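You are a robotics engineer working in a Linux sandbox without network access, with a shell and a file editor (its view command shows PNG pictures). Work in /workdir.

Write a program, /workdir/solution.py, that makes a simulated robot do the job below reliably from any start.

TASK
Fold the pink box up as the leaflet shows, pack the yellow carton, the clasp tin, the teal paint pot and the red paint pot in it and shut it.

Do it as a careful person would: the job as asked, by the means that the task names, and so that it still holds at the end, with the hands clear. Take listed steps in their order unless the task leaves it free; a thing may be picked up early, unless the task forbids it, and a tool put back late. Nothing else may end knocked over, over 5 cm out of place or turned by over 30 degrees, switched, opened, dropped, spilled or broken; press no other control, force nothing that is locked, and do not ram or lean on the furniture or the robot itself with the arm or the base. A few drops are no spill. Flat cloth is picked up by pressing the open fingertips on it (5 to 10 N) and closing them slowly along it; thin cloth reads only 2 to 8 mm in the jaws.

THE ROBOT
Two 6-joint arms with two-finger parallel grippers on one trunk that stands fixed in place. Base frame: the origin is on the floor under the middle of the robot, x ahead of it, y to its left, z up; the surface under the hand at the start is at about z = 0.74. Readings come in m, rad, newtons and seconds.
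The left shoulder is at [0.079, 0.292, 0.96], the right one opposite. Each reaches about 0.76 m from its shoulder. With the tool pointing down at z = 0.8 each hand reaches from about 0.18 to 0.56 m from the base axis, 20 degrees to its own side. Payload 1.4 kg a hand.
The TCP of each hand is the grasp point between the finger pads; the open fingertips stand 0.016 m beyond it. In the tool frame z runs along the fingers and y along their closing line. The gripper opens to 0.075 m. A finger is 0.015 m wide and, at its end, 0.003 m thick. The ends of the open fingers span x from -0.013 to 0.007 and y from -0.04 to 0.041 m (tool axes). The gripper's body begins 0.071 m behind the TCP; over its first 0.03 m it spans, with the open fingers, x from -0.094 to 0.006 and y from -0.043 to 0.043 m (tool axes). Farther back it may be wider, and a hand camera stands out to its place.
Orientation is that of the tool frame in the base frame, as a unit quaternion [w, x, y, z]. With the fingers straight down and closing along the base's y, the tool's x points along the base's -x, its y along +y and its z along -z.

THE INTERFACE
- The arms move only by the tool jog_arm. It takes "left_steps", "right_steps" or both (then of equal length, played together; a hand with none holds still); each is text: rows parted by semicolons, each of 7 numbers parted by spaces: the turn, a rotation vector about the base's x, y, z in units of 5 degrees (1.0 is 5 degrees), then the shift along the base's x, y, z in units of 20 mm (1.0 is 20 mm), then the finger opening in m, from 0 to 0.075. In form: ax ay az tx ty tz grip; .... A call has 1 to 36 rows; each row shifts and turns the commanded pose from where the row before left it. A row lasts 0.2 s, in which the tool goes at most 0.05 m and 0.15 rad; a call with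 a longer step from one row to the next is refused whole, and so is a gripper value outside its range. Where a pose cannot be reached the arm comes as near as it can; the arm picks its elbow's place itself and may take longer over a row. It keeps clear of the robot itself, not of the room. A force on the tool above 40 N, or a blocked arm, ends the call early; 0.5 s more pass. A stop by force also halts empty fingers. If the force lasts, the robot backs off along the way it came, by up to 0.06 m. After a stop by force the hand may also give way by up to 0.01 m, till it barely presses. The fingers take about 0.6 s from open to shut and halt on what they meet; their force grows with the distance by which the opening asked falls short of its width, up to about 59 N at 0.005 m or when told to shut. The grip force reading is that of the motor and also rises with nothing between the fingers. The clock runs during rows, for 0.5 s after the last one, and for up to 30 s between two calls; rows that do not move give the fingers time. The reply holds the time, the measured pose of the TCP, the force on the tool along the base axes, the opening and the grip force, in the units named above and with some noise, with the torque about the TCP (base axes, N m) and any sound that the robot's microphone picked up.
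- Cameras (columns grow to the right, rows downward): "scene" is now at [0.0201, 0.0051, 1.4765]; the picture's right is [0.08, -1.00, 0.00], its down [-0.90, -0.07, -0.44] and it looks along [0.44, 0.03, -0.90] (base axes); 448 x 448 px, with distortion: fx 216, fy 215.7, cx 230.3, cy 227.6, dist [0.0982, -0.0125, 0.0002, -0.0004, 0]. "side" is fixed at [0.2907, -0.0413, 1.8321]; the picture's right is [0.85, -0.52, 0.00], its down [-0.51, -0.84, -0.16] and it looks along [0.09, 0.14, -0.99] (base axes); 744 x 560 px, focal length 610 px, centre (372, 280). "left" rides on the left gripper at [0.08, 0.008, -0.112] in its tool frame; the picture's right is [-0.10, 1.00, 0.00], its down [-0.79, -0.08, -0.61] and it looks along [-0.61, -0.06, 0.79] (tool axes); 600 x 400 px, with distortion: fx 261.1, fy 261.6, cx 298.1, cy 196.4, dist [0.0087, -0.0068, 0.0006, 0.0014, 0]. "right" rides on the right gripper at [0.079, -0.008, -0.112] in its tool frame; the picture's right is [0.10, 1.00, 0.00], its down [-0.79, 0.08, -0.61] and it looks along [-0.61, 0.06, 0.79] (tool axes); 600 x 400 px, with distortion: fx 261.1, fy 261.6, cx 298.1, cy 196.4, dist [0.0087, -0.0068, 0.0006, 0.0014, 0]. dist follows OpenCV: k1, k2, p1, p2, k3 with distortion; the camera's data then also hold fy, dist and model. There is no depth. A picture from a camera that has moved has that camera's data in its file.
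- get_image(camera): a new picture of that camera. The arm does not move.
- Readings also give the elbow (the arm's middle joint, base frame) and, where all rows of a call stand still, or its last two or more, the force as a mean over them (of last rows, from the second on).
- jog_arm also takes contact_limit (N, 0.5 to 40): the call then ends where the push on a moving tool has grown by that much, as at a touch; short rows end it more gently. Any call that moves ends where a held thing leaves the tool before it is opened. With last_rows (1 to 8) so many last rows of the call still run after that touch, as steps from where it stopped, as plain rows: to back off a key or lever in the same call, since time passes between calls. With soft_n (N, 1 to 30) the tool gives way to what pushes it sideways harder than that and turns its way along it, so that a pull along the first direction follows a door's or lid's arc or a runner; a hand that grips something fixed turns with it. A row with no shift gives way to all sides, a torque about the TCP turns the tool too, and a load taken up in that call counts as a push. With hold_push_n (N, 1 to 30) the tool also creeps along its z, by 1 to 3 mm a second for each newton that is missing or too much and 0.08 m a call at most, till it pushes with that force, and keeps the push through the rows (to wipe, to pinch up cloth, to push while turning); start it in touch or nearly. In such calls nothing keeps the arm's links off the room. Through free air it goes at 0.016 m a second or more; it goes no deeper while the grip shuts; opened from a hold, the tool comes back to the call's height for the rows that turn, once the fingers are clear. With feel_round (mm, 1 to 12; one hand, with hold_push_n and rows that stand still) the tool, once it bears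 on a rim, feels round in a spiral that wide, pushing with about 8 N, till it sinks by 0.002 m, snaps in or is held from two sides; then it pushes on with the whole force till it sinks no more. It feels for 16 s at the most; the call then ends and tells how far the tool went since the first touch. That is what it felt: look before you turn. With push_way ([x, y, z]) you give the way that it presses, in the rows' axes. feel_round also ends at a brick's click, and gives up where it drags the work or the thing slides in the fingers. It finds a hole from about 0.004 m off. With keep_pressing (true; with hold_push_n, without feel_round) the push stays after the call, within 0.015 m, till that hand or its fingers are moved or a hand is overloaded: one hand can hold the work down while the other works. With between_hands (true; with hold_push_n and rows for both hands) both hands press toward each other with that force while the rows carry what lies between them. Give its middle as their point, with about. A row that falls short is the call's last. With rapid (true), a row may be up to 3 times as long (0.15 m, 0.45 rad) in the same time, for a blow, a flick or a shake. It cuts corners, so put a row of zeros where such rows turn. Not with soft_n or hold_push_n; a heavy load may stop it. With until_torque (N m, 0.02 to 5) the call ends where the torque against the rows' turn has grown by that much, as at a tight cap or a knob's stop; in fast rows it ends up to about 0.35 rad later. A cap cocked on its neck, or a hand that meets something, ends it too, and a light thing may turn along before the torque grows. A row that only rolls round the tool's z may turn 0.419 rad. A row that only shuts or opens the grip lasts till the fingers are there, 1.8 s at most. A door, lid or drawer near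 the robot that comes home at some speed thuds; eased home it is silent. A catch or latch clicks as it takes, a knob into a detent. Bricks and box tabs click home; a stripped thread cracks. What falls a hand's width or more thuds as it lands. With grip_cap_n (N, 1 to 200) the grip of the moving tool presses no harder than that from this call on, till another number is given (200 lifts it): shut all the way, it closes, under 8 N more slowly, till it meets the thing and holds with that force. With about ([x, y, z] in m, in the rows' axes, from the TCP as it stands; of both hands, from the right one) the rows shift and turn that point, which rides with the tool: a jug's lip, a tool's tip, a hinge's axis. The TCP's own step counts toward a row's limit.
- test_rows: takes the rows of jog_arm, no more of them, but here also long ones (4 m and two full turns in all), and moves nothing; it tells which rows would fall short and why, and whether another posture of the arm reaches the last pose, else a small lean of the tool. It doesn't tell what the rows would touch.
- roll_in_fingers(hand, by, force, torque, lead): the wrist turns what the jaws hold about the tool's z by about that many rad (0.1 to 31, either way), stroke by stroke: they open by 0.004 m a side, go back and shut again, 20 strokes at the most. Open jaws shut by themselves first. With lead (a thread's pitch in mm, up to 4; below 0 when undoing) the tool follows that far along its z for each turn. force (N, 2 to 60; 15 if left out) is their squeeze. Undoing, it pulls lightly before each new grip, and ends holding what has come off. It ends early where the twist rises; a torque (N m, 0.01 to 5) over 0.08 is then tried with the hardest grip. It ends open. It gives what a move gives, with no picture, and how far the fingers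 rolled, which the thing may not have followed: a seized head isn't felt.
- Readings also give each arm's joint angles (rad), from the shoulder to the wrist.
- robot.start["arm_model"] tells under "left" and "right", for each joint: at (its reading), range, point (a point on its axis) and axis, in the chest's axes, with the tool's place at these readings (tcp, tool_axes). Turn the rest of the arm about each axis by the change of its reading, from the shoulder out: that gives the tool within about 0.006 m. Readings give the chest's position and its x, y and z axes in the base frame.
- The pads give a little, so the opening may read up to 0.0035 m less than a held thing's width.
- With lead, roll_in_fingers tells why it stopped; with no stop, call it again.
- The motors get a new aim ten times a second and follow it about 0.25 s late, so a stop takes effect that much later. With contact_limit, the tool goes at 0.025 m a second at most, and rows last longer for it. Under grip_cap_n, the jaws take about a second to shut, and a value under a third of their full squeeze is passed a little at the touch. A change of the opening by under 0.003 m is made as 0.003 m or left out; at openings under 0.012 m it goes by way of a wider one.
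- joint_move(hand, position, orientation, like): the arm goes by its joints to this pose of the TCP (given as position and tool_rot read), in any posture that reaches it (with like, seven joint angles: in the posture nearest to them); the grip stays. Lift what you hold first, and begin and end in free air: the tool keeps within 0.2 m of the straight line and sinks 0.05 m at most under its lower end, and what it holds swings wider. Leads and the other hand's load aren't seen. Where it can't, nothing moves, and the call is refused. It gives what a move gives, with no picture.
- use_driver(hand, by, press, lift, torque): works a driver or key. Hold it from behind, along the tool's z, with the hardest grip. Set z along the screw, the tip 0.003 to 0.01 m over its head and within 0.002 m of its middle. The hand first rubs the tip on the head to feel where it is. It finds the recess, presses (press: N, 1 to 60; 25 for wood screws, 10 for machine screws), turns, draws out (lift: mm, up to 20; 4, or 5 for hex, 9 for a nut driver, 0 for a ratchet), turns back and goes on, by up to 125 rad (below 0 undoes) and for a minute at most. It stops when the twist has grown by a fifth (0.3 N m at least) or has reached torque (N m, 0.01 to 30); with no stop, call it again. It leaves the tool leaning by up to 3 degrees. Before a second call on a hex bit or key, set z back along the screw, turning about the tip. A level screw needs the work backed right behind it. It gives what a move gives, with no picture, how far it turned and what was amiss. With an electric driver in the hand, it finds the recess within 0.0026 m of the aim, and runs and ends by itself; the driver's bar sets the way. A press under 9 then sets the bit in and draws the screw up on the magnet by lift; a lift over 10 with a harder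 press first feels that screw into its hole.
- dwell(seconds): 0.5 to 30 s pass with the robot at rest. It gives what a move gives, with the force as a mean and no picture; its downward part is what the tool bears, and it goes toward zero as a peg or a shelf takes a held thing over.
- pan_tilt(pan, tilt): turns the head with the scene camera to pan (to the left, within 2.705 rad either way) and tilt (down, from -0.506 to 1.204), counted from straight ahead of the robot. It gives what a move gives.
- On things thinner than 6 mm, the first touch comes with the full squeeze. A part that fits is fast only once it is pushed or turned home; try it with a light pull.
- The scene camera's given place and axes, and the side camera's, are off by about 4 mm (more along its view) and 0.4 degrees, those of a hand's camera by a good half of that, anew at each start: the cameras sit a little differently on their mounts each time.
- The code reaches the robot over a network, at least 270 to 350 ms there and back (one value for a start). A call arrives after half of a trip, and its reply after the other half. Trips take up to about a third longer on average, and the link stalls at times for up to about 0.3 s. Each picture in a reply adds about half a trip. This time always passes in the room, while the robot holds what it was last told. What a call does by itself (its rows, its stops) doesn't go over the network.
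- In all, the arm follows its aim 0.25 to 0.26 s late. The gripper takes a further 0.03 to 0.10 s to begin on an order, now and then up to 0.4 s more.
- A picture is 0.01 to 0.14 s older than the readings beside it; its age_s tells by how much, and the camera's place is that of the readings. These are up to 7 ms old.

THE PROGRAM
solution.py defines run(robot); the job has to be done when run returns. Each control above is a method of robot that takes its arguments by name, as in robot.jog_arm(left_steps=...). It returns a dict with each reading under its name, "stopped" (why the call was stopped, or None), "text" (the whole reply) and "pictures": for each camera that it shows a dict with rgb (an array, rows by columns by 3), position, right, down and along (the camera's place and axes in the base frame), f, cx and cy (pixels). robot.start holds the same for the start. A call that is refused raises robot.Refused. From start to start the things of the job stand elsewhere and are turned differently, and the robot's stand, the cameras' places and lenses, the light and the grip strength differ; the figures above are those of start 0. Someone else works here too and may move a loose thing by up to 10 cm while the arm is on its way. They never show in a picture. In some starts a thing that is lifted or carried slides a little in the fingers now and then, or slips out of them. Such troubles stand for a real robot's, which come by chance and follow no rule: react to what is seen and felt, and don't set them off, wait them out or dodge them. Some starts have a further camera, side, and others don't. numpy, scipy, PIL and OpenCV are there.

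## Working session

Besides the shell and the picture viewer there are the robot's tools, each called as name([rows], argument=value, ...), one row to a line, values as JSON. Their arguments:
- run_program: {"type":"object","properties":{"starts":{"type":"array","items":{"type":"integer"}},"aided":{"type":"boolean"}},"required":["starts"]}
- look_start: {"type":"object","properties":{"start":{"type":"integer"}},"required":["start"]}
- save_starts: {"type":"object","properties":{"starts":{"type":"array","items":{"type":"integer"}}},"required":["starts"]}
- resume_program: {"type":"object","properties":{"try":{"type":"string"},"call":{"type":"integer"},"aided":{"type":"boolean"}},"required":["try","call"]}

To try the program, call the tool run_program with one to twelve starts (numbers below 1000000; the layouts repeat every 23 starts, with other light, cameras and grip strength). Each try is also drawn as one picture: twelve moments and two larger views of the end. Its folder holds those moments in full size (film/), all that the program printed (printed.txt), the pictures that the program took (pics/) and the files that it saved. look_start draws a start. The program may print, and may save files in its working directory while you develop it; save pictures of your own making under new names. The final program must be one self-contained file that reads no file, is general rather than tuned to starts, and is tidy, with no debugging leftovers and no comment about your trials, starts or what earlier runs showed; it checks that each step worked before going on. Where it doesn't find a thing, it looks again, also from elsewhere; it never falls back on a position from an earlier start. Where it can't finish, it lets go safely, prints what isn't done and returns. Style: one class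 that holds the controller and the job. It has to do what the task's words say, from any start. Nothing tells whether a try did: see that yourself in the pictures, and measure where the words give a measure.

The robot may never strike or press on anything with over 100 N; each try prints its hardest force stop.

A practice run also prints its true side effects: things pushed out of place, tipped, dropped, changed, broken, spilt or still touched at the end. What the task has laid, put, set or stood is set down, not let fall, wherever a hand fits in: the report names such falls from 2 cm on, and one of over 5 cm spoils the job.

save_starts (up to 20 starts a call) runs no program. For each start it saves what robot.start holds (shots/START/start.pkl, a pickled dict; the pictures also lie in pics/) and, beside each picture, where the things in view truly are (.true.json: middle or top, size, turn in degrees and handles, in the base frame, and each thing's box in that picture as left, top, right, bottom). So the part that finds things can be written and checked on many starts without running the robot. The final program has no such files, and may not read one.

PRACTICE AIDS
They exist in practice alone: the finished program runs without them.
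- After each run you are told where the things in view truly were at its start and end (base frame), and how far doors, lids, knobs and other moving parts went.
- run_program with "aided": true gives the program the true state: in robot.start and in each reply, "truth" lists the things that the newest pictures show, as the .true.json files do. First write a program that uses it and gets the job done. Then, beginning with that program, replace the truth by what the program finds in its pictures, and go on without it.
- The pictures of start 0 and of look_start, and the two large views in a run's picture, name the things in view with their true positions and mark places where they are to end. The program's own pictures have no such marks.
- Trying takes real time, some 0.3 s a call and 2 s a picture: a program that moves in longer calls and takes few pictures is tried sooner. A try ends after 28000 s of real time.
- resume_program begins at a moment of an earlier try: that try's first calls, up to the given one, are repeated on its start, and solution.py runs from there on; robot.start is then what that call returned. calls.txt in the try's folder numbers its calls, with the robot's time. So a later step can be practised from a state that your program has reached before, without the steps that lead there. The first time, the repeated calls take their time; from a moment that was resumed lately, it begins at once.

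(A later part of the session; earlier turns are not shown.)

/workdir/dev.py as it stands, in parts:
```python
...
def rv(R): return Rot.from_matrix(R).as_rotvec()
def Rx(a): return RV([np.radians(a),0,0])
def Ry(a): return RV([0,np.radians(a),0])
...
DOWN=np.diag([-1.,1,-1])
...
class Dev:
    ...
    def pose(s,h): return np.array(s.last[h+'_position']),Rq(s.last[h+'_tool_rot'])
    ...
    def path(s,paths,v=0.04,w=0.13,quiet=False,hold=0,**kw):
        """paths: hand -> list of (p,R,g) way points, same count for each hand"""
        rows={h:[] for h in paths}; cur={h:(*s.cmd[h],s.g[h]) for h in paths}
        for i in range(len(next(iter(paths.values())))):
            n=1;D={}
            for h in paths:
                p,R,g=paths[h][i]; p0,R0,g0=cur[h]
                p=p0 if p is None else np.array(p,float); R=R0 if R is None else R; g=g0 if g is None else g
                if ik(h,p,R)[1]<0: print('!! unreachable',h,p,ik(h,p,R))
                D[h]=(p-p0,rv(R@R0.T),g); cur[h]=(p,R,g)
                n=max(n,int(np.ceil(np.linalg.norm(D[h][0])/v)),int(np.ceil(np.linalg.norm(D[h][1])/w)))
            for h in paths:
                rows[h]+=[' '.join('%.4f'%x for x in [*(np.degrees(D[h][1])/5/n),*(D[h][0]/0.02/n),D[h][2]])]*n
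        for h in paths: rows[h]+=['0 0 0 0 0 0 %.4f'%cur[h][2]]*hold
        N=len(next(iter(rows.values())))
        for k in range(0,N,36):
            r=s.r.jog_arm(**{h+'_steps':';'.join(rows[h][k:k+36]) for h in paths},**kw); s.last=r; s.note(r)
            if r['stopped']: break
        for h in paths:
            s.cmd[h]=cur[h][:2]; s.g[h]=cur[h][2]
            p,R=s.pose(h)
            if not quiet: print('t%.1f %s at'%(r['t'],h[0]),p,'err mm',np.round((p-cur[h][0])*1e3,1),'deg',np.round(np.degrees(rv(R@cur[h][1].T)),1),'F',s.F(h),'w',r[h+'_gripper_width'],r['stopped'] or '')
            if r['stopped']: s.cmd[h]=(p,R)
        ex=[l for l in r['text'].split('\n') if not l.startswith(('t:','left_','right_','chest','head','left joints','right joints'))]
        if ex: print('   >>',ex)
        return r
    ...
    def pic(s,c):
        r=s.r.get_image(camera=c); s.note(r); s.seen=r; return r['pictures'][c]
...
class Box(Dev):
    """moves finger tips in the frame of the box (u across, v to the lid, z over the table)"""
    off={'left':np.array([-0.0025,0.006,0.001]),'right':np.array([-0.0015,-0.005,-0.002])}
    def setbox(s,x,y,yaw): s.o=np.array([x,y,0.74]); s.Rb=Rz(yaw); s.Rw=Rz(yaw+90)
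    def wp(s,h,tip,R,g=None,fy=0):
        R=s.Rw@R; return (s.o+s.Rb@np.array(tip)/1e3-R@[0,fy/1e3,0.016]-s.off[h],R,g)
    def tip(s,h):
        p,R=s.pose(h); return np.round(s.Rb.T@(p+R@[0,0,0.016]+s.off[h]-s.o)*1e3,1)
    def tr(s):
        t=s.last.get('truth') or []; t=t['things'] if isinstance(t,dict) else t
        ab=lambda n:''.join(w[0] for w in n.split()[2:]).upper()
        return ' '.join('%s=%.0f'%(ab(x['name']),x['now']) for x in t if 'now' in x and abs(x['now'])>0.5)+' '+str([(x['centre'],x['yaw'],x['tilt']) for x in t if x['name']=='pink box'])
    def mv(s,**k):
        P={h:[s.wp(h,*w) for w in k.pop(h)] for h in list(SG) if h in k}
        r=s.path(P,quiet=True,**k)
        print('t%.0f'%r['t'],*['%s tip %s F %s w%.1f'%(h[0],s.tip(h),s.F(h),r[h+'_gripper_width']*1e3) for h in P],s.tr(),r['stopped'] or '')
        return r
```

run_program(starts=[1], aided=true)

```text
start 1: the program ran to its end; ended at 72 s after 28 calls; force stops 0; side effects: kit box is still touched; picture: runs/006_start1/film.png
truly, at the start (base frame, m): pink box middle [0.461, 0.035, 0.741], turned -91.0 degrees; yellow carton middle [0.366, -0.161, 0.753], turned -152.0 degrees; pink box inside top [0.462, 0.035, 0.743], turned -91.0 degrees; clasp tin middle [0.68, -0.177, 0.751], turned 92.0 degrees; teal paint pot middle [0.405, 0.264, 0.756], turned -136.0 degrees; red paint pot middle [0.564, 0.198, 0.756], turned 179.0 degrees; folded t-shirt middle [0.45, -0.513, 0.771], turned -89.0 degrees; folded t-shirt middle [0.441, -0.51, 0.75], turned -91.0 degrees; pink box left front ear middle [0.367, 0.146, 0.741], turned to -0.0 degrees (shut 90.0, open 0.0); pink box inner wall middle [0.315, 0.039, 0.741], turned to 0.0 degrees (shut 90.0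, open 0.0); pink box wall top middle [0.341, 0.038, 0.741], turned to -0.0 degrees (shut 90.0, open 0.0); pink box front wall middle [0.367, 0.037, 0.741], turned to -0.0 degrees (shut 90.0, open 0.0); pink box left side middle [0.464, 0.144, 0.741], turned to 0.0 degrees (shut 90.0, open 0.0); pink box right front ear middle [0.361, -0.072, 0.741], turned to -0.0 degrees (shut 90.0, open 0.0); pink box left back ear middle [0.557, 0.141, 0.741], turned to 0.0 degrees (shut 90.0, open 0.0); green clay dish middle [0.34, 0.476, 0.751], turned -90.0 degrees
truly, at the end (base frame, m): pink box middle [0.461, 0.035, 0.741], turned -91.0 degrees; yellow carton middle [0.366, -0.161, 0.753], turned -152.0 degrees; pink box inside top [0.462, 0.035, 0.743], turned -91.0 degrees; clasp tin middle [0.68, -0.177, 0.751], turned 92.0 degrees; teal paint pot middle [0.405, 0.264, 0.756], turned -136.0 degrees; red paint pot middle [0.564, 0.198, 0.756], turned 179.0 degrees; pink box right side middle [0.458, -0.074, 0.741], turned to 0.0 degrees (shut 90.0, open 0.0); pink box front wall middle [0.366, 0.037, 0.741], turned to 0.0 degrees (shut 90.0, open 0.0); pink box left side middle [0.463, 0.144, 0.741], turned to 0.0 degrees (shut 90.0, open 0.0); pink box wall top middle [0.341, 0.038, 0.742], turned to -0.0 degrees (shut 90.0, open 0.0); pink box left front ear middle [0.367, 0.146, 0.742], turned to 0.0 degrees (shut 90.0, open 0.0); pink box right back ear middle [0.552, -0.076, 0.741], turned to 0.0 degrees (shut 90.0, open 0.0); pink box right front ear middle [0.361, -0.072, 0.742], turned to 0.0 degrees (shut 90.0, open 0.0); pink box inner wall middle [0.315, 0.038, 0.742], turned to -0.0 degrees (shut 90.0, open 0.0); pink box back wall middle [0.555, 0.032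, 0.741], turned to 0.0 degrees (shut 90.0, open 0.0); pink box left back ear middle [0.557, 0.141, 0.742], turned to 0.0 degrees (shut 90.0, open 0.0)
truly, parts that move: pink box left front ear turns from 90 (shut) to 0 (open) degrees: -0 at the start, -0 to -0 on the way, 0 at the end; pink box inner wall turns from 90 (shut) to 0 (open) degrees: 0 at the start, 0 to 0 on the way, -0 at the end; pink box wall top turns from 90 (shut) to 0 (open) degrees: -0 at the start, -0 to -0 on the way, -0 at the end; pink box front wall turns from 90 (shut) to 0 (open) degrees: -0 at the start, -0 to -0 on the way, 0 at the end; pink box left side turns from 90 (shut) to 0 (open) degrees: 0 at the start, 0 to 0 on the way, 0 at the end; pink box right front ear turns from 90 (shut) to 0 (open) degrees: -0 at the start, -0 to -0 on the way, 0 at the end; pink box left back ear turns from 90 (shut) to 0 (open) degrees: 0 at the start, 0 to 0 on the way, 0 at the end; pink box right side turns from 90 (shut) to 0 (open) degrees: 0 at the start, 0 to 0 on the way, 0 at the end
t3 l tip [-40.3 -27.9 119. ] F [-7.7  5.1 -1.1] w0.0 r tip [151.    1.4 120.5] F [-6.9 -0.9  0.5] w0.0  [([0.461, 0.035, 0.741], -91.0, 0)] 
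t4 l tip [-39.1 -28.5  20.8] F [-0.5 -0.1  1.9] w0.0 r tip [147.9   1.7  24.6] F [ 0.5 -0.6  1.9] w0.0  [([0.461, 0.035, 0.741], -91.0, 0)] 
t6 l tip [-39.2 -30.4   2.8] F [ 0.8  0.6 12.8] w0.0 r tip [148.8   1.   -1.2] F [-0.8  0.1  2.1] w0.0  [([0.461, 0.035, 0.741], -91.0, 0)] 
t8 r tip [130.4  -0.8  -2.9] F [-1.1 -7.8  6. ] w0.0  [([0.461, 0.035, 0.741], -91.0, 0)] 
t9 r tip [130.3  -0.5  -2. ] F [ 0.7 -6.7  1.2] w0.0  [([0.461, 0.035, 0.741], -91.0, 0)] 
t10 r tip [130.5  -1.2  -0.9] F [ 0.1 -3.6 -1.4] w0.0  [([0.461, 0.035, 0.741], -91.0, 0)] 
t11 r tip [122.6  -0.9   6.3] F [ 3.4  0.2 -2.9] w0.0  [([0.461, 0.035, 0.741], -91.0, 0)] 
t13 r tip [120.5   0.8  10.9] F [ 0.8 -0.4 -2. ] w0.0  [([0.461, 0.035, 0.741], -91.0, 0)] 
t14 r tip [111.7   0.7  16.2] F [-0.2 -0.2 -2.7] w0.0  [([0.461, 0.035, 0.741], -91.0, 0)] 
t15 r tip [101.   -0.6  22.5] F [-3.  -0.9 -0.6] w0.0  [([0.461, 0.035, 0.741], -91.0, 0)] 
t17 r tip [91.2 -1.3 26.6] F [ 0.3 -0.6 -1.7] w0.0  [([0.461, 0.035, 0.741], -91.0, 0)] 
t19 r tip [147.9   1.5  23.7] F [ 2.8  0.9 -0.8] w0.0  [([0.461, 0.035, 0.741], -91.0, 0)] 
t21 r tip [148.    1.6  23.8] F [ 3.2  0.8 -2. ] w0.0  [([0.461, 0.035, 0.741], -91.0, 0)] 
t23 r tip [76.2  1.  33.5] F [-4.7 -1.7  1.3] w0.0  [([0.461, 0.035, 0.741], -91.0, 0)] 
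t25 r tip [145.9   1.   23.2] F [ 5.2  1.2 -1.5] w0.0  [([0.461, 0.035, 0.741], -91.0, 0)] 
t28 r tip [66.4  0.1 33. ] F [-6.2 -1.7  1.2] w0.0  [([0.461, 0.035, 0.741], -91.0, 0)] 
t29 r tip [146.7   0.5  22. ] F [ 3.6  0.7 -2.4] w0.0  [([0.461, 0.035, 0.741], -91.0, 0)] 
t32 r tip [55.3  1.  32.2] F [-6.  -2.   1.6] w0.0  [([0.461, 0.035, 0.741], -91.0, 0)] 
t34 r tip [146.6   3.2  23. ] F [ 7.4  0.8 -2. ] w0.0  [([0.461, 0.035, 0.741], -91.0, 0)] 
t37 r tip [46.9 -1.2 32.9] F [-5.2 -2.4  1.5] w0.0  [([0.461, 0.035, 0.741], -91.0, 0)] 
t39 r tip [147.9   4.2  23.9] F [ 5.2  0.5 -2.4] w0.0  [([0.461, 0.035, 0.741], -91.0, 0)] 
 [([0.461, 0.035, 0.741], -91.0, 0)]
 [([0.461, 0.035, 0.741], -91.0, 0)]
 [([0.461, 0.035, 0.741], -91.0, 0)]
```

```bash
cd /workdir; cat > solution.py <<'E'
import sys; sys.path.insert(0,'/workdir')
from dev import *
def run(robot):
    d=Box(robot); d.setbox(0.461,0.035,-91.45)
    L=DOWN; R=Rx(10)@DOWN; G=0.05; f=-25
    d.mv(left=[((-50,-30,120),L,0)],right=[((148,0,120),R,G,f)])
    d.mv(left=[((-50,-30,20),L,0)],right=[((148,0,20),R,G,f)])
    d.mv(left=[((-50,-30,-6),L,0)],right=[((148,0,10),R,G,f)],v=0.01)
    d.pic('side')
    for th in (5,12,25,40):
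        R=Rx(th)@DOWN; print('theta',th)
        d.mv(right=[((146,0,10),R,G,f),((146,0,-4),R,G,f),((120,0,-4),R,G,f)],v=0.008)
        for u,z in ((120,3),(120,8),(120,14),(116,22)):
            d.mv(right=[((u,0,z),R,G,f)],v=0.003)
        d.pic('right')
        d.mv(right=[((146,0,22),R,G,f)],v=0.01)
E
```

```text
(no output)
```

run_program(starts=[1], aided=true)

```text
start 1: the program ran to its end; ended at 47 s after 32 calls; force stops 0; side effects: kit box is still touched; picture: runs/007_start1/film.png
truly, at the start (base frame, m): pink box middle [0.461, 0.035, 0.741], turned -91.0 degrees; yellow carton middle [0.366, -0.161, 0.753], turned -152.0 degrees; pink box inside top [0.462, 0.035, 0.743], turned -91.0 degrees; clasp tin middle [0.68, -0.177, 0.751], turned 92.0 degrees; teal paint pot middle [0.405, 0.264, 0.756], turned -136.0 degrees; red paint pot middle [0.564, 0.198, 0.756], turned 179.0 degrees; folded t-shirt middle [0.45, -0.513, 0.771], turned -89.0 degrees; folded t-shirt middle [0.441, -0.51, 0.75], turned -91.0 degrees; pink box left front ear middle [0.367, 0.146, 0.741], turned to -0.0 degrees (shut 90.0, open 0.0); pink box inner wall middle [0.315, 0.039, 0.741], turned to 0.0 degrees (shut 90.0, open 0.0); pink box wall top middle [0.341, 0.038, 0.741], turned to -0.0 degrees (shut 90.0, open 0.0); pink box front wall middle [0.367, 0.037, 0.741], turned to -0.0 degrees (shut 90.0, open 0.0); pink box left side middle [0.464, 0.144, 0.741], turned to 0.0 degrees (shut 90.0, open 0.0); pink box right front ear middle [0.361, -0.072, 0.741], turned to -0.0 degrees (shut 90.0, open 0.0); pink box left back ear middle [0.557, 0.141, 0.741], turned to 0.0 degrees (shut 90.0, open 0.0); green clay dish middle [0.34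, 0.476, 0.751], turned -90.0 degrees
truly, at the end (base frame, m): pink box middle [0.461, 0.035, 0.741], turned -91.0 degrees; yellow carton middle [0.366, -0.161, 0.753], turned -152.0 degrees; pink box inside top [0.462, 0.035, 0.743], turned -91.0 degrees; clasp tin middle [0.68, -0.177, 0.751], turned 92.0 degrees; teal paint pot middle [0.405, 0.264, 0.756], turned -136.0 degrees; red paint pot middle [0.564, 0.198, 0.756], turned 179.0 degrees; pink box right side middle [0.458, -0.074, 0.741], turned to 0.0 degrees (shut 90.0, open 0.0); pink box left side middle [0.463, 0.144, 0.741], turned to 0.0 degrees (shut 90.0, open 0.0); pink box front wall middle [0.366, 0.037, 0.741], turned to 0.0 degrees (shut 90.0, open 0.0); pink box left front ear middle [0.367, 0.146, 0.742], turned to 0.0 degrees (shut 90.0, open 0.0); pink box wall top middle [0.341, 0.038, 0.742], turned to -0.0 degrees (shut 90.0, open 0.0); pink box right back ear middle [0.552, -0.076, 0.742], turned to 0.0 degrees (shut 90.0, open 0.0); pink box right front ear middle [0.361, -0.072, 0.741], turned to 0.0 degrees (shut 90.0, open 0.0); pink box inner wall middle [0.315, 0.039, 0.742], turned to -0.0 degrees (shut 90.0, open 0.0); pink box back wall middle [0.555, 0.033, 0.741], turned to 0.0 degrees (shut 90.0, open 0.0); pink box left back ear middle [0.557, 0.141, 0.742], turned to 0.0 degrees (shut 90.0, open 0.0)
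truly, parts that move: pink box left front ear turns from 90 (shut) to 0 (open) degrees: -0 at the start, -0 to -0 on the way, 0 at the end; pink box inner wall turns from 90 (shut) to 0 (open) degrees: 0 at the start, 0 to 0 on the way, -0 at the end; pink box wall top turns from 90 (shut) to 0 (open) degrees: -0 at the start, -0 to -0 on the way, -0 at the end; pink box front wall turns from 90 (shut) to 0 (open) degrees: -0 at the start, -0 to -0 on the way, 0 at the end; pink box left side turns from 90 (shut) to 0 (open) degrees: 0 at the start, 0 to 0 on the way, 0 at the end; pink box right front ear turns from 90 (shut) to 0 (open) degrees: -0 at the start, -0 to -0 on the way, 0 at the end; pink box left back ear turns from 90 (shut) to 0 (open) degrees: 0 at the start, 0 to 0 on the way, 0 at the end; pink box right side turns from 90 (shut) to 0 (open) degrees: 0 at the start, 0 to 4.3 on the way, 0 at the end
 [([0.461, 0.035, 0.741], -91.0, 0)] 
t6 l tip [-48.9 -30.8   2.7] F [-1.3  1.9 12.8] w0.0 r tip [123.4   0.   16.7] F [-0.2  0.5  1.6] w50.0  [([0.461, 0.035, 0.741], -91.0, 0)] 
theta 5
t9 r tip [104.7  -2.   -0.7] F [-7.4 -6.   4.9] w49.8  [([0.461, 0.035, 0.741], -91.0, 0)] 
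t10 r tip [102.9  -1.2   1.4] F [ 0.1 -2.1 -1.7] w50.2  [([0.461, 0.035, 0.741], -91.0, 0)] 
t11 r tip [103.2  -1.5   5.3] F [ 1.4 -1.  -3.5] w50.2 RS=3 [([0.461, 0.035, 0.741], -91.0, 0)] 
t13 r tip [96.6  0.7 13.1] F [-0.6  0.1 -1.8] w50.0 RS=1 [([0.461, 0.035, 0.741], -91.0, 0)] 
t14 r tip [93.3  1.9 22.6] F [-3.7 -2.7  0.6] w50.0 RS=1 [([0.461, 0.035, 0.741], -91.0, 0)] 
t16 r tip [121.6  -0.5  22.5] F [ 6.   3.4 -1.9] w50.0 RS=1 [([0.461, 0.035, 0.741], -91.0, 0)] 
theta 12
t19 r tip [109.4  -2.1   2.2] F [-5.7 -6.7  4.9] w50.3 RS=1 [([0.461, 0.035, 0.741], -91.0, 0)] 
t20 r tip [103.7  -1.8   4.4] F [ 0.1 -0.5 -2.2] w50.2 RS=1 [([0.461, 0.035, 0.741], -91.0, 0)] 
t21 r tip [101.8  -2.    9. ] F [ 2.   1.1 -1.5] w50.0 RS=1 [([0.461, 0.035, 0.741], -91.0, 0)] 
t23 r tip [98.5  0.3 15.8] F [ 0.3 -0.3 -2.7] w50.0 RS=1 [([0.461, 0.035, 0.741], -91.0, 0)] 
t24 r tip [94.4 -0.4 24.5] F [ 0.5  0.4 -1.8] w50.0 RS=1 [([0.461, 0.035, 0.741], -91.0, 0)] 
t26 r tip [123.3  -1.7  25.2] F [ 5.5  2.3 -1.4] w50.0 RS=1 [([0.461, 0.035, 0.741], -91.0, 0)] 
theta 25
t29 r tip [112.3  -1.9   6.9] F [-3.2 -9.5 10.5] w50.3 RS=1 [([0.461, 0.035, 0.741], -91.0, 0)] 
t30 r tip [105.9  -1.3   9.4] F [-4.6 -4.1 -0.3] w50.2 RS=1 [([0.461, 0.035, 0.741], -91.0, 0)] 
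t31 r tip [105.6  -1.1  12.7] F [ 4.9 -0.6 -3.1] w50.2 RS=4 [([0.461, 0.035, 0.741], -91.0, 0)] 
t33 r tip [100.8   0.7  20.3] F [ 5.9  1.1 -0.9] w50.0 RS=1 [([0.461, 0.035, 0.741], -91.0, 0)] 
t34 r tip [96.6  0.1 29.3] F [-0.3 -0.5 -2.5] w50.0 RS=1 [([0.461, 0.035, 0.741], -91.0, 0)] 
t36 r tip [124.9  -0.3  29.4] F [ 5.9  1.6 -1.4] w50.0 RS=1 [([0.461, 0.035, 0.741], -91.0, 0)] 
theta 40
t39 r tip [109.3   0.8  13.1] F [-2.5 -8.3  8.9] w50.0 RS=1 [([0.461, 0.035, 0.741], -91.0, 0)] 
t40 r tip [108.8   1.4  14.8] F [ 4.7 -6.4  1.4] w50.2 RS=1 [([0.461, 0.035, 0.741], -91.0, 0)] 
t42 r tip [105.4  -0.8  19.9] F [ 5.2  0.2 -2.2] w50.0  [([0.461, 0.035, 0.741], -91.0, 0)] 
t43 r tip [102.8   0.4  27.7] F [ 5.7  1.1 -2.6] w50.0  [([0.461, 0.035, 0.741], -91.0, 0)] 
t45 r tip [99.1 -0.6 34. ] F [ 0.2 -0.4 -1.5] w50.0  [([0.461, 0.035, 0.741], -91.0, 0)] 
t47 r tip [127.2  -1.6  37.1] F [ 4.4  1.9 -1.5] w50.0  [([0.461, 0.035, 0.741], -91.0, 0)]
```

```bash
cd /workdir; cat > solution.py <<'E'
import sys; sys.path.insert(0,'/workdir')
from dev import *
def run(robot):
    d=Box(robot); d.setbox(0.461,0.035,-91.45)
    L=DOWN; R=Rx(10)@DOWN; G=0.05; f=-25
    d.mv(left=[((-50,-30,120),L,0)],right=[((148,0,120),R,G,f)])
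    d.mv(left=[((-50,-30,20),L,0)],right=[((148,0,20),R,G,f)])
    d.mv(left=[((-50,-30,-10),L,0)],right=[((148,0,10),R,G,f)],v=0.01)
    d.pic('side')
    for th,u in ((5,110),(15,110),(15,102),(28,108)):
        R=Rx(th)@DOWN; print('theta',th,u)
        d.mv(right=[((146,0,10),R,G,f),((146,0,-5),R,G,f),((u,0,-5),R,G,f)],v=0.008)
        for z in (4,9,14,20,28):
            d.mv(right=[((u,0,z),R,G,f)],v=0.003)
            if z in(9,): d.pic('right')
        d.mv(right=[((146,0,28),R,G,f)],v=0.01)
        if d.T['pink box right side']['now']>10: break
    R=Rx(35)@DOWN
    for u in (85,75,65,55,45):
        d.mv(right=[((145,0,12),R,0),((120,0,12),R,0),((100,0,25),R,0),((85,0,32),R,0),((u,0,32),R,0)],v=0.015)
        d.mv(right=[((145,0,25),R,0)],v=0.02)
    d.pic('right')
    for i in range(2):
        d.last=robot.dwell(seconds=10); print(d.tr())
E
sed -i 's/return np.round(s.Rb.T@(p+R@\[0,0,0.016\]/return np.round(s.Rb.T@(p+R@[0,s.fy[h]\/1e3,0.016]/; s/        R=s.Rw@R; return/        s.fy[h]=fy; R=s.Rw@R; return/; s/^    def setbox/    fy={}\n    def setbox/' dev.py
```

```text
(no output)
```

run_program(starts=[1], aided=true)

```text
start 1: the program ran to its end; ended at 99 s after 49 calls; force stops 0; side effects: kit box is still touched; picture: runs/008_start1/film.png
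truly, at the start (base frame, m): pink box middle [0.461, 0.035, 0.741], turned -91.0 degrees; yellow carton middle [0.366, -0.161, 0.753], turned -152.0 degrees; pink box inside top [0.462, 0.035, 0.743], turned -91.0 degrees; clasp tin middle [0.68, -0.177, 0.751], turned 92.0 degrees; teal paint pot middle [0.405, 0.264, 0.756], turned -136.0 degrees; red paint pot middle [0.564, 0.198, 0.756], turned 179.0 degrees; folded t-shirt middle [0.45, -0.513, 0.771], turned -89.0 degrees; folded t-shirt middle [0.441, -0.51, 0.75], turned -91.0 degrees; pink box left front ear middle [0.367, 0.146, 0.741], turned to -0.0 degrees (shut 90.0, open 0.0); pink box inner wall middle [0.315, 0.039, 0.741], turned to 0.0 degrees (shut 90.0, open 0.0); pink box wall top middle [0.341, 0.038, 0.741], turned to -0.0 degrees (shut 90.0, open 0.0); pink box front wall middle [0.367, 0.037, 0.741], turned to -0.0 degrees (shut 90.0, open 0.0); pink box left side middle [0.464, 0.144, 0.741], turned to 0.0 degrees (shut 90.0, open 0.0); pink box right front ear middle [0.361, -0.072, 0.741], turned to -0.0 degrees (shut 90.0, open 0.0); pink box left back ear middle [0.557, 0.141, 0.741], turned to 0.0 degrees (shut 90.0, open 0.0); green clay dish middle [0.34, 0.476, 0.751], turned -90.0 degrees
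truly, at the end (base frame, m): pink box middle [0.461, 0.035, 0.741], turned -91.0 degrees; yellow carton middle [0.366, -0.161, 0.753], turned -152.0 degrees; pink box inside top [0.462, 0.035, 0.743], turned -91.0 degrees; clasp tin middle [0.68, -0.177, 0.751], turned 92.0 degrees; teal paint pot middle [0.405, 0.264, 0.756], turned -136.0 degrees; red paint pot middle [0.564, 0.198, 0.756], turned 179.0 degrees; pink box right side middle [0.458, -0.074, 0.742], turned to 0.5 degrees (shut 90.0, open 0.0); pink box left side middle [0.463, 0.144, 0.741], turned to 0.1 degrees (shut 90.0, open 0.0); pink box front wall middle [0.366, 0.037, 0.741], turned to 0.0 degrees (shut 90.0, open 0.0); pink box left front ear middle [0.366, 0.146, 0.742], turned to 0.0 degrees (shut 90.0, open 0.0); pink box wall top middle [0.34, 0.038, 0.742], turned to -0.0 degrees (shut 90.0, open 0.0); pink box right back ear middle [0.552, -0.076, 0.742], turned to 0.0 degrees (shut 90.0, open 0.0); pink box right front ear middle [0.361, -0.072, 0.742], turned to 0.0 degrees (shut 90.0, open 0.0); pink box inner wall middle [0.315, 0.039, 0.742], turned to -0.0 degrees (shut 90.0, open 0.0); pink box back wall middle [0.555, 0.033, 0.741], turned to 0.0 degrees (shut 90.0, open 0.0); pink box left back ear middle [0.557, 0.142, 0.742], turned to 0.0 degrees (shut 90.0, open 0.0)
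truly, parts that move: pink box left front ear turns from 90 (shut) to 0 (open) degrees: -0 at the start, -0 to -0 on the way, 0 at the end; pink box inner wall turns from 90 (shut) to 0 (open) degrees: 0 at the start, 0 to 0 on the way, -0 at the end; pink box wall top turns from 90 (shut) to 0 (open) degrees: -0 at the start, -0 to -0 on the way, -0 at the end; pink box front wall turns from 90 (shut) to 0 (open) degrees: -0 at the start, -0 to -0 on the way, 0 at the end; pink box left side turns from 90 (shut) to 0 (open) degrees: 0 at the start, 0 to 0.1 on the way, 0.1 at the end; pink box right front ear turns from 90 (shut) to 0 (open) degrees: -0 at the start, -0 to -0 on the way, 0 at the end; pink box left back ear turns from 90 (shut) to 0 (open) degrees: 0 at the start, 0 to 0 on the way, 0 at the end; pink box right side turns from 90 (shut) to 0 (open) degrees: 0 at the start, 0 to 7.8 on the way, 0.5 at the end
p [112.    0.2  24.2] F [-0.4 -0.2 -1.6] w50.0  [([0.461, 0.035, 0.741], -91.0, 0)] 
t30 r tip [147.4  -1.9  24.9] F [-1.2  0.  -0.3] w50.0  [([0.461, 0.035, 0.741], -91.0, 0)] 
theta 15 102
t33 r tip [126.3  -3.4  -2.3] F [-5.  -8.4  9. ] w50.5  [([0.461, 0.035, 0.741], -91.0, 0)] 
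t35 r tip [125.8  -2.5  -0.2] F [ 3.9 -5.2 -0.2] w50.5  [([0.461, 0.035, 0.741], -91.0, 0)] 
t36 r tip [125.6  -2.4   2.6] F [ 6.9 -3.1 -2.3] w50.5 RS=3 [([0.461, 0.035, 0.741], -91.0, 0)] 
t38 r tip [125.6  -2.2   6.5] F [ 0.2 -4.8 -5.5] w50.5 RS=8 [([0.461, 0.035, 0.741], -91.0, 0)] 
t39 r tip [106.8  -1.3  17.1] F [ 3.   0.5 -2.6] w50.0  [([0.461, 0.035, 0.741], -91.0, 0)] 
t41 r tip [105.6   0.7  24.8] F [ 1.5  1.2 -1.4] w50.0  [([0.461, 0.035, 0.741], -91.0, 0)] 
t42 r tip [148.    0.4  25.7] F [ 5.7  3.1 -2.5] w50.0  [([0.461, 0.035, 0.741], -91.0, 0)] 
theta 28 108
t45 r tip [132.9  -0.9  -2.8] F [  2.3 -12.4  14.5] w50.5  [([0.461, 0.035, 0.741], -91.0, 0)] 
t47 r tip [126.4  -0.2  -0.8] F [ 5.3 -6.4  3.3] w50.4  [([0.461, 0.035, 0.741], -91.0, 0)] 
t48 r tip [126.2   0.3   0.2] F [ 1.5 -7.1 -1.2] w50.5  [([0.461, 0.035, 0.741], -91.0, 0)] 
t50 r tip [126.4   0.9   4.1] F [ 1.7 -5.3 -4.8] w50.5 RS=4 [([0.461, 0.035, 0.741], -91.0, 0)] 
t51 r tip [111.8  -1.6  16.4] F [ 0.2 -0.6 -0.9] w50.0  [([0.461, 0.035, 0.741], -91.0, 0)] 
t52 r tip [110.4   1.1  24. ] F [-0.4 -0.4 -2.8] w50.0  [([0.461, 0.035, 0.741], -91.0, 0)] 
t54 r tip [146.7   1.6  24.6] F [ 5.8  1.1 -2.2] w50.0  [([0.461, 0.035, 0.741], -91.0, 0)] 
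t57 r tip [86.4 -1.4 29.7] F [-2.3 -1.4 -1.6] w0.0  [([0.461, 0.035, 0.741], -91.0, 0)] 
t59 r tip [147.9   0.5  23.2] F [ 4.5  0.8 -2. ] w0.0  [([0.461, 0.035, 0.741], -91.0, 0)] 
t61 r tip [75.   0.6 32.8] F [-5.7 -1.   1.7] w0.0  [([0.461, 0.035, 0.741], -91.0, 0)] 
t63 r tip [147.3   2.8  20.8] F [ 5.9  1.  -2.4] w0.0  [([0.461, 0.035, 0.741], -91.0, 0)] 
t65 r tip [66.3  0.7 31.8] F [-6.8 -2.2  0.6] w0.0  [([0.461, 0.035, 0.741], -91.0, 0)] 
t67 r tip [147.3   3.9  21.4] F [ 0.8  0.7 -1.8] w0.0  [([0.461, 0.035, 0.741], -91.0, 0)] 
t70 r tip [55.4  1.8 31.5] F [-7.3 -2.2  1.4] w0.0  [([0.461, 0.035, 0.741], -91.0, 0)] 
t72 r tip [146.4   0.5  22.1] F [ 4.8  0.8 -3.3] w0.0  [([0.461, 0.035, 0.741], -91.0, 0)] 
t75 r tip [46.1 -1.  32.9] F [-3.5 -1.8  1.8] w0.0  [([0.461, 0.035, 0.741], -91.0, 0)] 
t77 r tip [147.3   0.8  21. ] F [ 4.7  1.6 -2. ] w0.0  [([0.461, 0.035, 0.741], -91.0, 0)] 
 [([0.461, 0.035, 0.741], -91.0, 0)]
 [([0.461, 0.035, 0.741], -91.0, 0)]
```

```bash
cd /workdir; head -12 $(ls -d runs/* | tail -1)/printed.txt; python3 mont.py -s 1:
```

```text
t3 l tip [-49.6 -28.4 120. ] F [-8.7  5.3 -1.1] w0.0 r tip [148.5   1.1 119. ] F [4.2 2.1 1.3] w50.0  [([0.461, 0.035, 0.741], -91.0, 0)] 
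t5 l tip [-49.2 -28.8  22. ] F [-1.  -0.3  1.6] w0.0 r tip [147.4   1.   24.3] F [-0.4 -0.8  2.2] w50.0  [([0.461, 0.035, 0.741], -91.0, 0)] 
t6 l tip [-49.5 -30.9   2.1] F [-0.6  1.5 17.3] w0.0 r tip [148.5   0.1  11.4] F [0.2 0.3 2.1] w50.0  [([0.461, 0.035, 0.741], -91.0, 0)] 
theta 5 110
t9 r tip [126.4  -1.4  -1. ] F [ -7.1 -10.3   5.9] w50.0 RS=1 [([0.461, 0.035, 0.741], -91.0, 0)] 
t11 r tip [126.1  -0.4   1.7] F [-3.7 -6.6 -1.3] w50.4 RS=3 [([0.461, 0.035, 0.741], -91.0, 0)] 
t12 r tip [126.   -0.5   5. ] F [ 7.7 -2.  -3.5] w50.4 RS=6 [([0.461, 0.035, 0.741], -91.0, 0)] 
t14 r tip [113.8  -2.   10.7] F [ 0.4  1.1 -1.2] w50.0  [([0.461, 0.035, 0.741], -91.0, 0)] 
t15 r tip [111.7   0.8  16. ] F [-0.1  0.1 -2.2] w50.0  [([0.461, 0.035, 0.741], -91.0, 0)] 
t17 r tip [111.3   1.4  24.4] F [ 5.4  1.6 -2.5] w50.0  [([0.461, 0.035, 0.741], -91.0, 0)] 
t18 r tip [147.1  -1.6  26.3] F [ 6.6  2.8 -0.8] w50.0  [([0.461, 0.035, 0.741], -91.0, 0)] 
theta 15 110
/workdir/runs/008_start1 5
```

View /workdir/v/m.png

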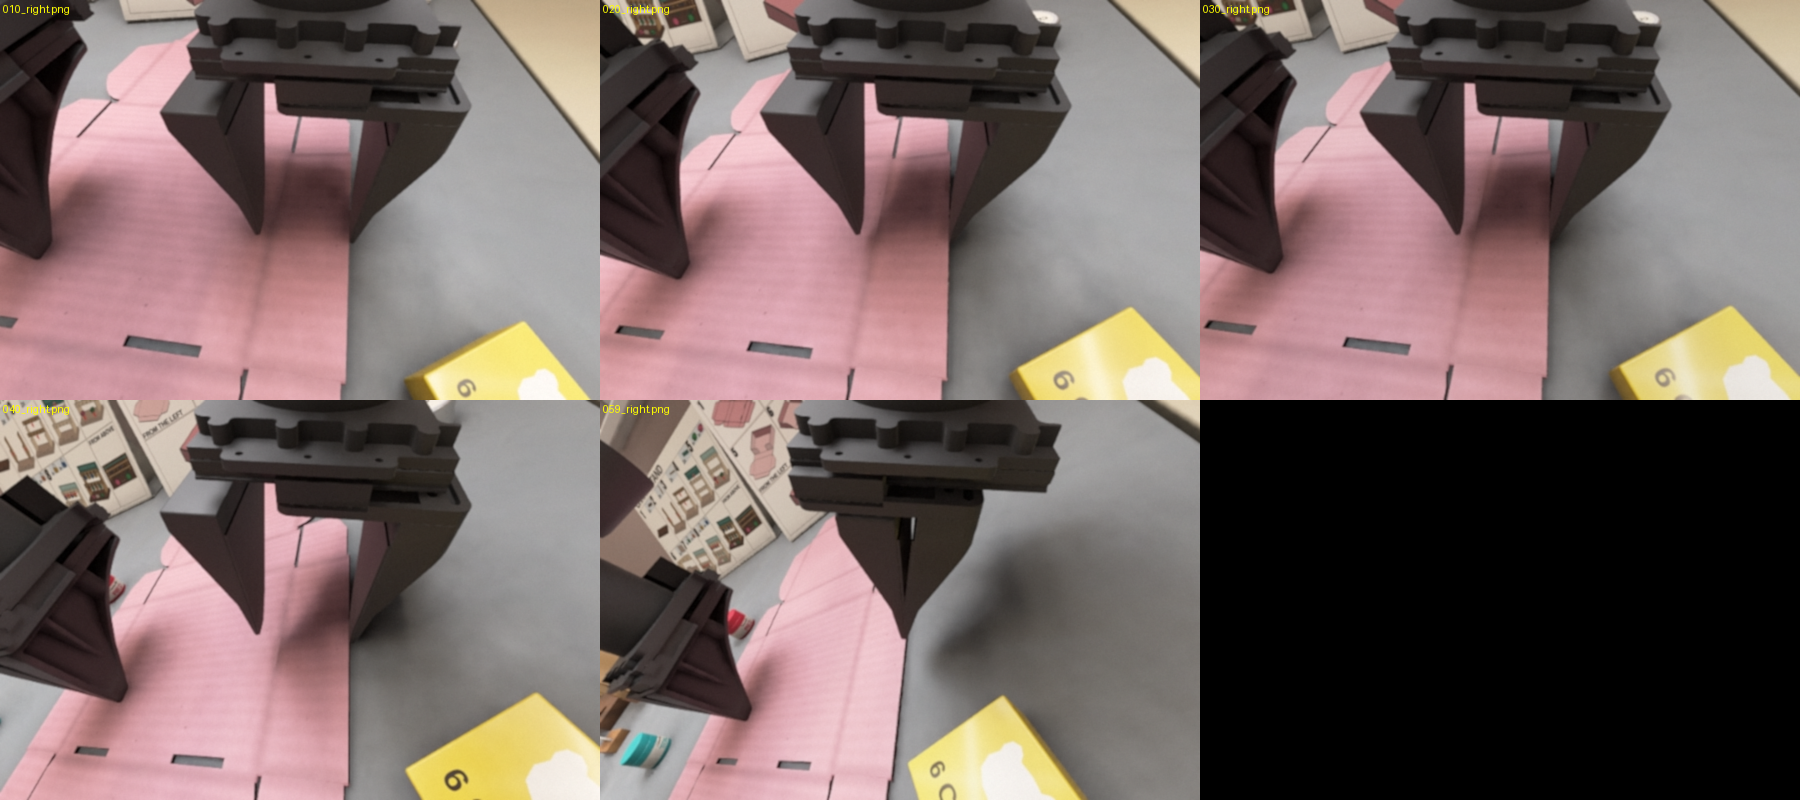

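```bash
cd /workdir; cat > solution.py <<'E'
import sys; sys.path.insert(0,'/workdir')
from dev import *
def run(robot):
    d=Box(robot); d.setbox(0.461,0.035,-91.45)
    L=DOWN; R=Rx(10)@DOWN; G=0.05; f=-25
    d.mv(left=[((-50,-30,120),L,0)],right=[((148,0,120),R,G,f)])
    d.mv(left=[((-50,-30,20),L,0)],right=[((148,0,20),R,G,f)])
    d.mv(left=[((-50,-30,-14),L,0)],right=[((148,0,10),R,G,f)],v=0.01)
    d.pic('side')
    for th,u in ((22,92),(28,82),(36,82)):
        R=Rx(th)@DOWN; print('theta',th,u)
        d.mv(right=[((146,0,10),R,G,f),((146,0,-5),R,G,f),((120,0,-5),R,G,f),((u,0,0),R,G,f)],v=0.008)
        for z in (12,18,24,32,40):
            d.mv(right=[((u,0,z),R,G,f)],v=0.004); print('     ',np.degrees(rv(d.pose('right')[1]@d.cmd['right'][1].T)).round(1))
        d.mv(right=[((146,0,40),R,G,f)],v=0.02)
        if d.T['pink box right side']['now']>10: break
    else: return
    R=Rx(35)@DOWN
    for u in (85,75,65,55,45):
        d.mv(right=[((145,0,12),R,0),((120,0,8),R,0),((100,0,25),R,0),((85,0,32),R,0),((u,0,32),R,0)],v=0.015)
        d.mv(right=[((145,0,25),R,0)],v=0.02)
    d.pic('right')
    for i in range(2):
        d.last=robot.dwell(seconds=10); print(d.tr())
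E
sed -i "s/+' '+str(\[(x\['centre'\],x\['yaw'\],x\['tilt'\]) for x in t if x\['name'\]=='pink box'\])/+''.join(' | %.0f %.0f %.0f y%.0f t%s'%(*np.array(x['centre'])*1e3,x['yaw'],x['tilt']) for x in t if x['name']=='pink box')/" dev.py
```

```text
(no output)
```

run_program(starts=[1], aided=true)

```text
start 1: the program ran to its end; ended at 44 s after 25 calls; force stops 1, the hardest at 40 N; side effects: kit box is still touched; picture: runs/009_start1/film.png
truly, at the start (base frame, m): pink box middle [0.461, 0.035, 0.741], turned -91.0 degrees; yellow carton middle [0.366, -0.161, 0.753], turned -152.0 degrees; pink box inside top [0.462, 0.035, 0.743], turned -91.0 degrees; clasp tin middle [0.68, -0.177, 0.751], turned 92.0 degrees; teal paint pot middle [0.405, 0.264, 0.756], turned -136.0 degrees; red paint pot middle [0.564, 0.198, 0.756], turned 179.0 degrees; folded t-shirt middle [0.45, -0.513, 0.771], turned -89.0 degrees; folded t-shirt middle [0.441, -0.51, 0.75], turned -91.0 degrees; pink box left front ear middle [0.367, 0.146, 0.741], turned to -0.0 degrees (shut 90.0, open 0.0); pink box inner wall middle [0.315, 0.039, 0.741], turned to 0.0 degrees (shut 90.0, open 0.0); pink box wall top middle [0.341, 0.038, 0.741], turned to -0.0 degrees (shut 90.0, open 0.0); pink box front wall middle [0.367, 0.037, 0.741], turned to -0.0 degrees (shut 90.0, open 0.0); pink box left side middle [0.464, 0.144, 0.741], turned to 0.0 degrees (shut 90.0, open 0.0); pink box right front ear middle [0.361, -0.072, 0.741], turned to -0.0 degrees (shut 90.0, open 0.0); pink box left back ear middle [0.557, 0.141, 0.741], turned to 0.0 degrees (shut 90.0, open 0.0); green clay dish middle [0.34, 0.476, 0.751], turned -90.0 degrees
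truly, at the end (base frame, m): pink box middle [0.46, 0.051, 0.741], turned -89.0 degrees; yellow carton middle [0.366, -0.161, 0.753], turned -152.0 degrees; pink box inside top [0.462, 0.051, 0.743], turned -89.0 degrees; clasp tin middle [0.68, -0.177, 0.751], turned 92.0 degrees; teal paint pot middle [0.405, 0.264, 0.756], turned -136.0 degrees; red paint pot middle [0.564, 0.198, 0.756], turned 179.0 degrees; pink box front wall middle [0.366, 0.049, 0.742], turned to 0.0 degrees (shut 90.0, open 0.0); pink box right side middle [0.462, -0.058, 0.741], turned to 0.0 degrees (shut 90.0, open 0.0); pink box left side middle [0.458, 0.16, 0.742], turned to 0.1 degrees (shut 90.0, open 0.0); pink box wall top middle [0.34, 0.049, 0.742], turned to -0.0 degrees (shut 90.0, open 0.0); pink box left front ear middle [0.361, 0.158, 0.742], turned to 0.0 degrees (shut 90.0, open 0.0); pink box right front ear middle [0.365, -0.06, 0.742], turned to 0.1 degrees (shut 90.0, open 0.0); pink box inner wall middle [0.314, 0.048, 0.742], turned to -0.0 degrees (shut 90.0, open 0.0); pink box right back ear middle [0.556, -0.056, 0.742], turned to 0.1 degrees (shut 90.0, open 0.0); pink box back wall middle [0.554, 0.053, 0.741], turned to 0.0 degrees (shut 90.0, open 0.0); pink box left back ear middle [0.552, 0.162, 0.742], turned to 0.0 degrees (shut 90.0, open 0.0)
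truly, parts that move: pink box left front ear turns from 90 (shut) to 0 (open) degrees: -0 at the start, -0 to -0 on the way, 0 at the end; pink box inner wall turns from 90 (shut) to 0 (open) degrees: 0 at the start, 0 to 0 on the way, -0 at the end; pink box wall top turns from 90 (shut) to 0 (open) degrees: -0 at the start, -0 to -0 on the way, -0 at the end; pink box front wall turns from 90 (shut) to 0 (open) degrees: -0 at the start, -0 to -0 on the way, 0 at the end; pink box left side turns from 90 (shut) to 0 (open) degrees: 0 at the start, 0 to 0.1 on the way, 0.1 at the end; pink box right front ear turns from 90 (shut) to 0 (open) degrees: -0 at the start, -0 to 0.1 on the way, 0.1 at the end; pink box left back ear turns from 90 (shut) to 0 (open) degrees: 0 at the start, 0 to 0 on the way, 0 at the end; pink box right side turns from 90 (shut) to 0 (open) degrees: 0 at the start, -0.1 to 14.1 on the way, 0 at the end
[-7.4 -0.2  0.5]
t13 r tip [124.   -1.3   6.7] F [  1.9 -10.9  -3.8] w50.9 RS=7 | 461 35 741 y-91 t0 
      [-7.5 -0.2  0.5]
t14 r tip [123.4  -1.1  12.2] F [ 3.2 -7.6 -5.5] w50.8 RS=14 | 461 35 741 y-91 t0 
      [-7.5 -0.3  0.7]
t15 r tip [94.9  0.8 27.7] F [ 1.7 -0.2 -2.2] w50.0  | 461 35 741 y-91 t0 
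      [-0.7 -0.3  0.5]
t17 r tip [94.   1.1 35.6] F [ 0.2 -0.4 -2.6] w50.0  | 461 35 741 y-91 t0 
      [-0.6 -0.3  0.2]
t18 r tip [147.5  -1.7  37.3] F [ 7.9  2.3 -1.6] w50.0  | 461 35 741 y-91 t0 
theta 28 82
t22 r tip [122.8  -2.1  -2.4] F [ -3.9 -17.2  15. ] w51.0  | 461 35 741 y-91 t0 
t24 r tip [122.4  -1.1   0.7] F [  7.4 -10.1  -0.3] w51.0  | 461 36 741 y-91 t0 
      [-9.4 -0.   0.1]
t25 r tip [121.1  -0.3   3.2] F [  1.2 -11.1  -2.9] w51.0 RS=3 | 460 38 741 y-91 t0 
      [-9.4 -0.4  0.3]
t26 r tip [119.7   0.1  10.3] F [ 6.8 -7.5 -3.3] w50.9 RS=12 | 460 38 741 y-91 t0 
      [-9.3 -0.6  0.4]
t28 r tip [86.6 -2.1 27.8] F [ 0.3 -0.6 -1.8] w50.0  | 460 38 741 y-91 t0 
      [-0.9  0.1  0.5]
t29 r tip [84.   0.4 35.4] F [ 0.4 -0.4 -2.1] w50.0  | 460 38 741 y-91 t0 
      [-0.6 -0.4  0.3]
t31 r tip [147.8  -1.5  36.2] F [ 5.3  2.1 -1.4] w50.0  | 460 38 741 y-91 t0 
theta 36 82
   >> ['stops so far: 1, the hardest at 40 N', 'stopped in row 12 (right hand): the force on the tool passed its limit at 40 N (the readings are from after the stop); the commanded pose is now the measured one']
t34 r tip [131.2   0.6  -1.2] F [2.7 0.5 1.6] w49.9  | 460 38 741 y-91 t0 stopped in row 12 (right hand): the force on the tool passed its limit at 40 N (the readings are from after the stop); the commanded pose is now the measured one
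   >> ['stops so far: 1, the hardest at 40 N']
t37 r tip [82.2 -1.5 10.9] F [-6.2 -2.9  2. ] w50.0  | 460 51 741 y-89 t0 
      [-0.6 -0.1  0.2]
   >> ['stops so far: 1, the hardest at 40 N']
t38 r tip [82.4 -1.7 14.9] F [ 5.   0.6 -2.8] w50.0  | 460 51 741 y-89 t0 
      [-0.6  0.1  0.1]
   >> ['stops so far: 1, the hardest at 40 N']
t40 r tip [83.4 -2.2 19.7] F [ 2.9  1.1 -1.9] w50.0  | 460 51 741 y-89 t0 
      [-0.6  0.1  0. ]
   >> ['stops so far: 1, the hardest at 40 N']
t41 r tip [82.9 -1.9 28.5] F [ 1.1  0.6 -2.5] w50.0  | 460 51 741 y-89 t0 
      [-0.5 -0.   0.1]
   >> ['stops so far: 1, the hardest at 40 N']
t43 r tip [82.7 -2.1 36.7] F [-0.8 -0.9 -1.9] w50.0  | 460 51 741 y-89 t0 
      [-0.5 -0.   0.1]
   >> ['stops so far: 1, the hardest at 40 N']
t44 r tip [145.8   0.3  38.1] F [ 5.8  0.5 -1.4] w50.0  | 460 51 741 y-89 t0
```

```bash
cd /workdir; python3 - <<'E'
s=open('dev.py').read()
s=s.replace("def wp(s,h,tip,R,g=None,fy=0):","def wp(s,h,tip,R,g=None,fy=0,fx=0):").replace("s.fy[h]=fy;","s.fy[h]=[fx/1e3,fy/1e3,0.016];").replace("R@[0,fy/1e3,0.016]","R@s.fy[h]").replace("R@[0,s.fy[h]/1e3,0.016]","R@s.fy[h]")
s=s.replace("if ex: print","ex=[l for l in ex if not l.startswith('stop')]\n        if ex: print")
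open('dev.py','w').write(s)
E
cat > solution.py <<'E'
import sys; sys.path.insert(0,'/workdir')
from dev import *
def run(robot):
    d=Box(robot); d.setbox(0.461,0.035,-91.45)
    L=DOWN; R=Rx(57)@DOWN; G=0.05; f=-25
    d.mv(left=[((-50,-30,120),L,0)],right=[((148,30,120),R,G,f)])
    d.mv(left=[((-50,-30,20),L,0)],right=[((148,30,20),R,G,f)])
    d.mv(left=[((-50,-30,-12),L,0)],right=[((148,30,10),R,G,f)],v=0.01)
    d.pic('side')
    d.mv(right=[((140,30,-9),R,G,f)],v=0.005)
    for u in (130,124,118): d.mv(right=[((u,30,-9),R,G,f)],v=0.005)
    d.pic('right')
    for z in (0,6,12,20): d.mv(right=[((118,30,z),R,G,f)],v=0.005)
    d.mv(right=[((150,30,20),R,G,f)],v=0.01)
    print('roll')
    R=Rx(18)@DOWN; u=104
    d.mv(right=[((146,0,10),R,G,f,-5),((146,0,-4),R,G,f,-5),((120,0,-4),R,G,f,-5),((u,0,0),R,G,f,-5),((u,0,14),R,G,f,-5)],v=0.008)
    for a in (15,30,40):
        d.mv(right=[((u,0,15),Ry(-a)@R,G,f,-5)])
    d.pic('right')
    for th,u,z in ((30,108,16),(42,110,18),(45,108,24),(45,104,30),(45,98,36)):
        d.mv(right=[((u,0,z),Rx(th)@Ry(-40)@DOWN,G,f,-5)],v=0.005)
    d.pic('right')
    d.mv(right=[((150,0,30),Rx(th)@Ry(-40)@DOWN,G,f,-5)],v=0.01)
E
```

```text
(no output)
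```

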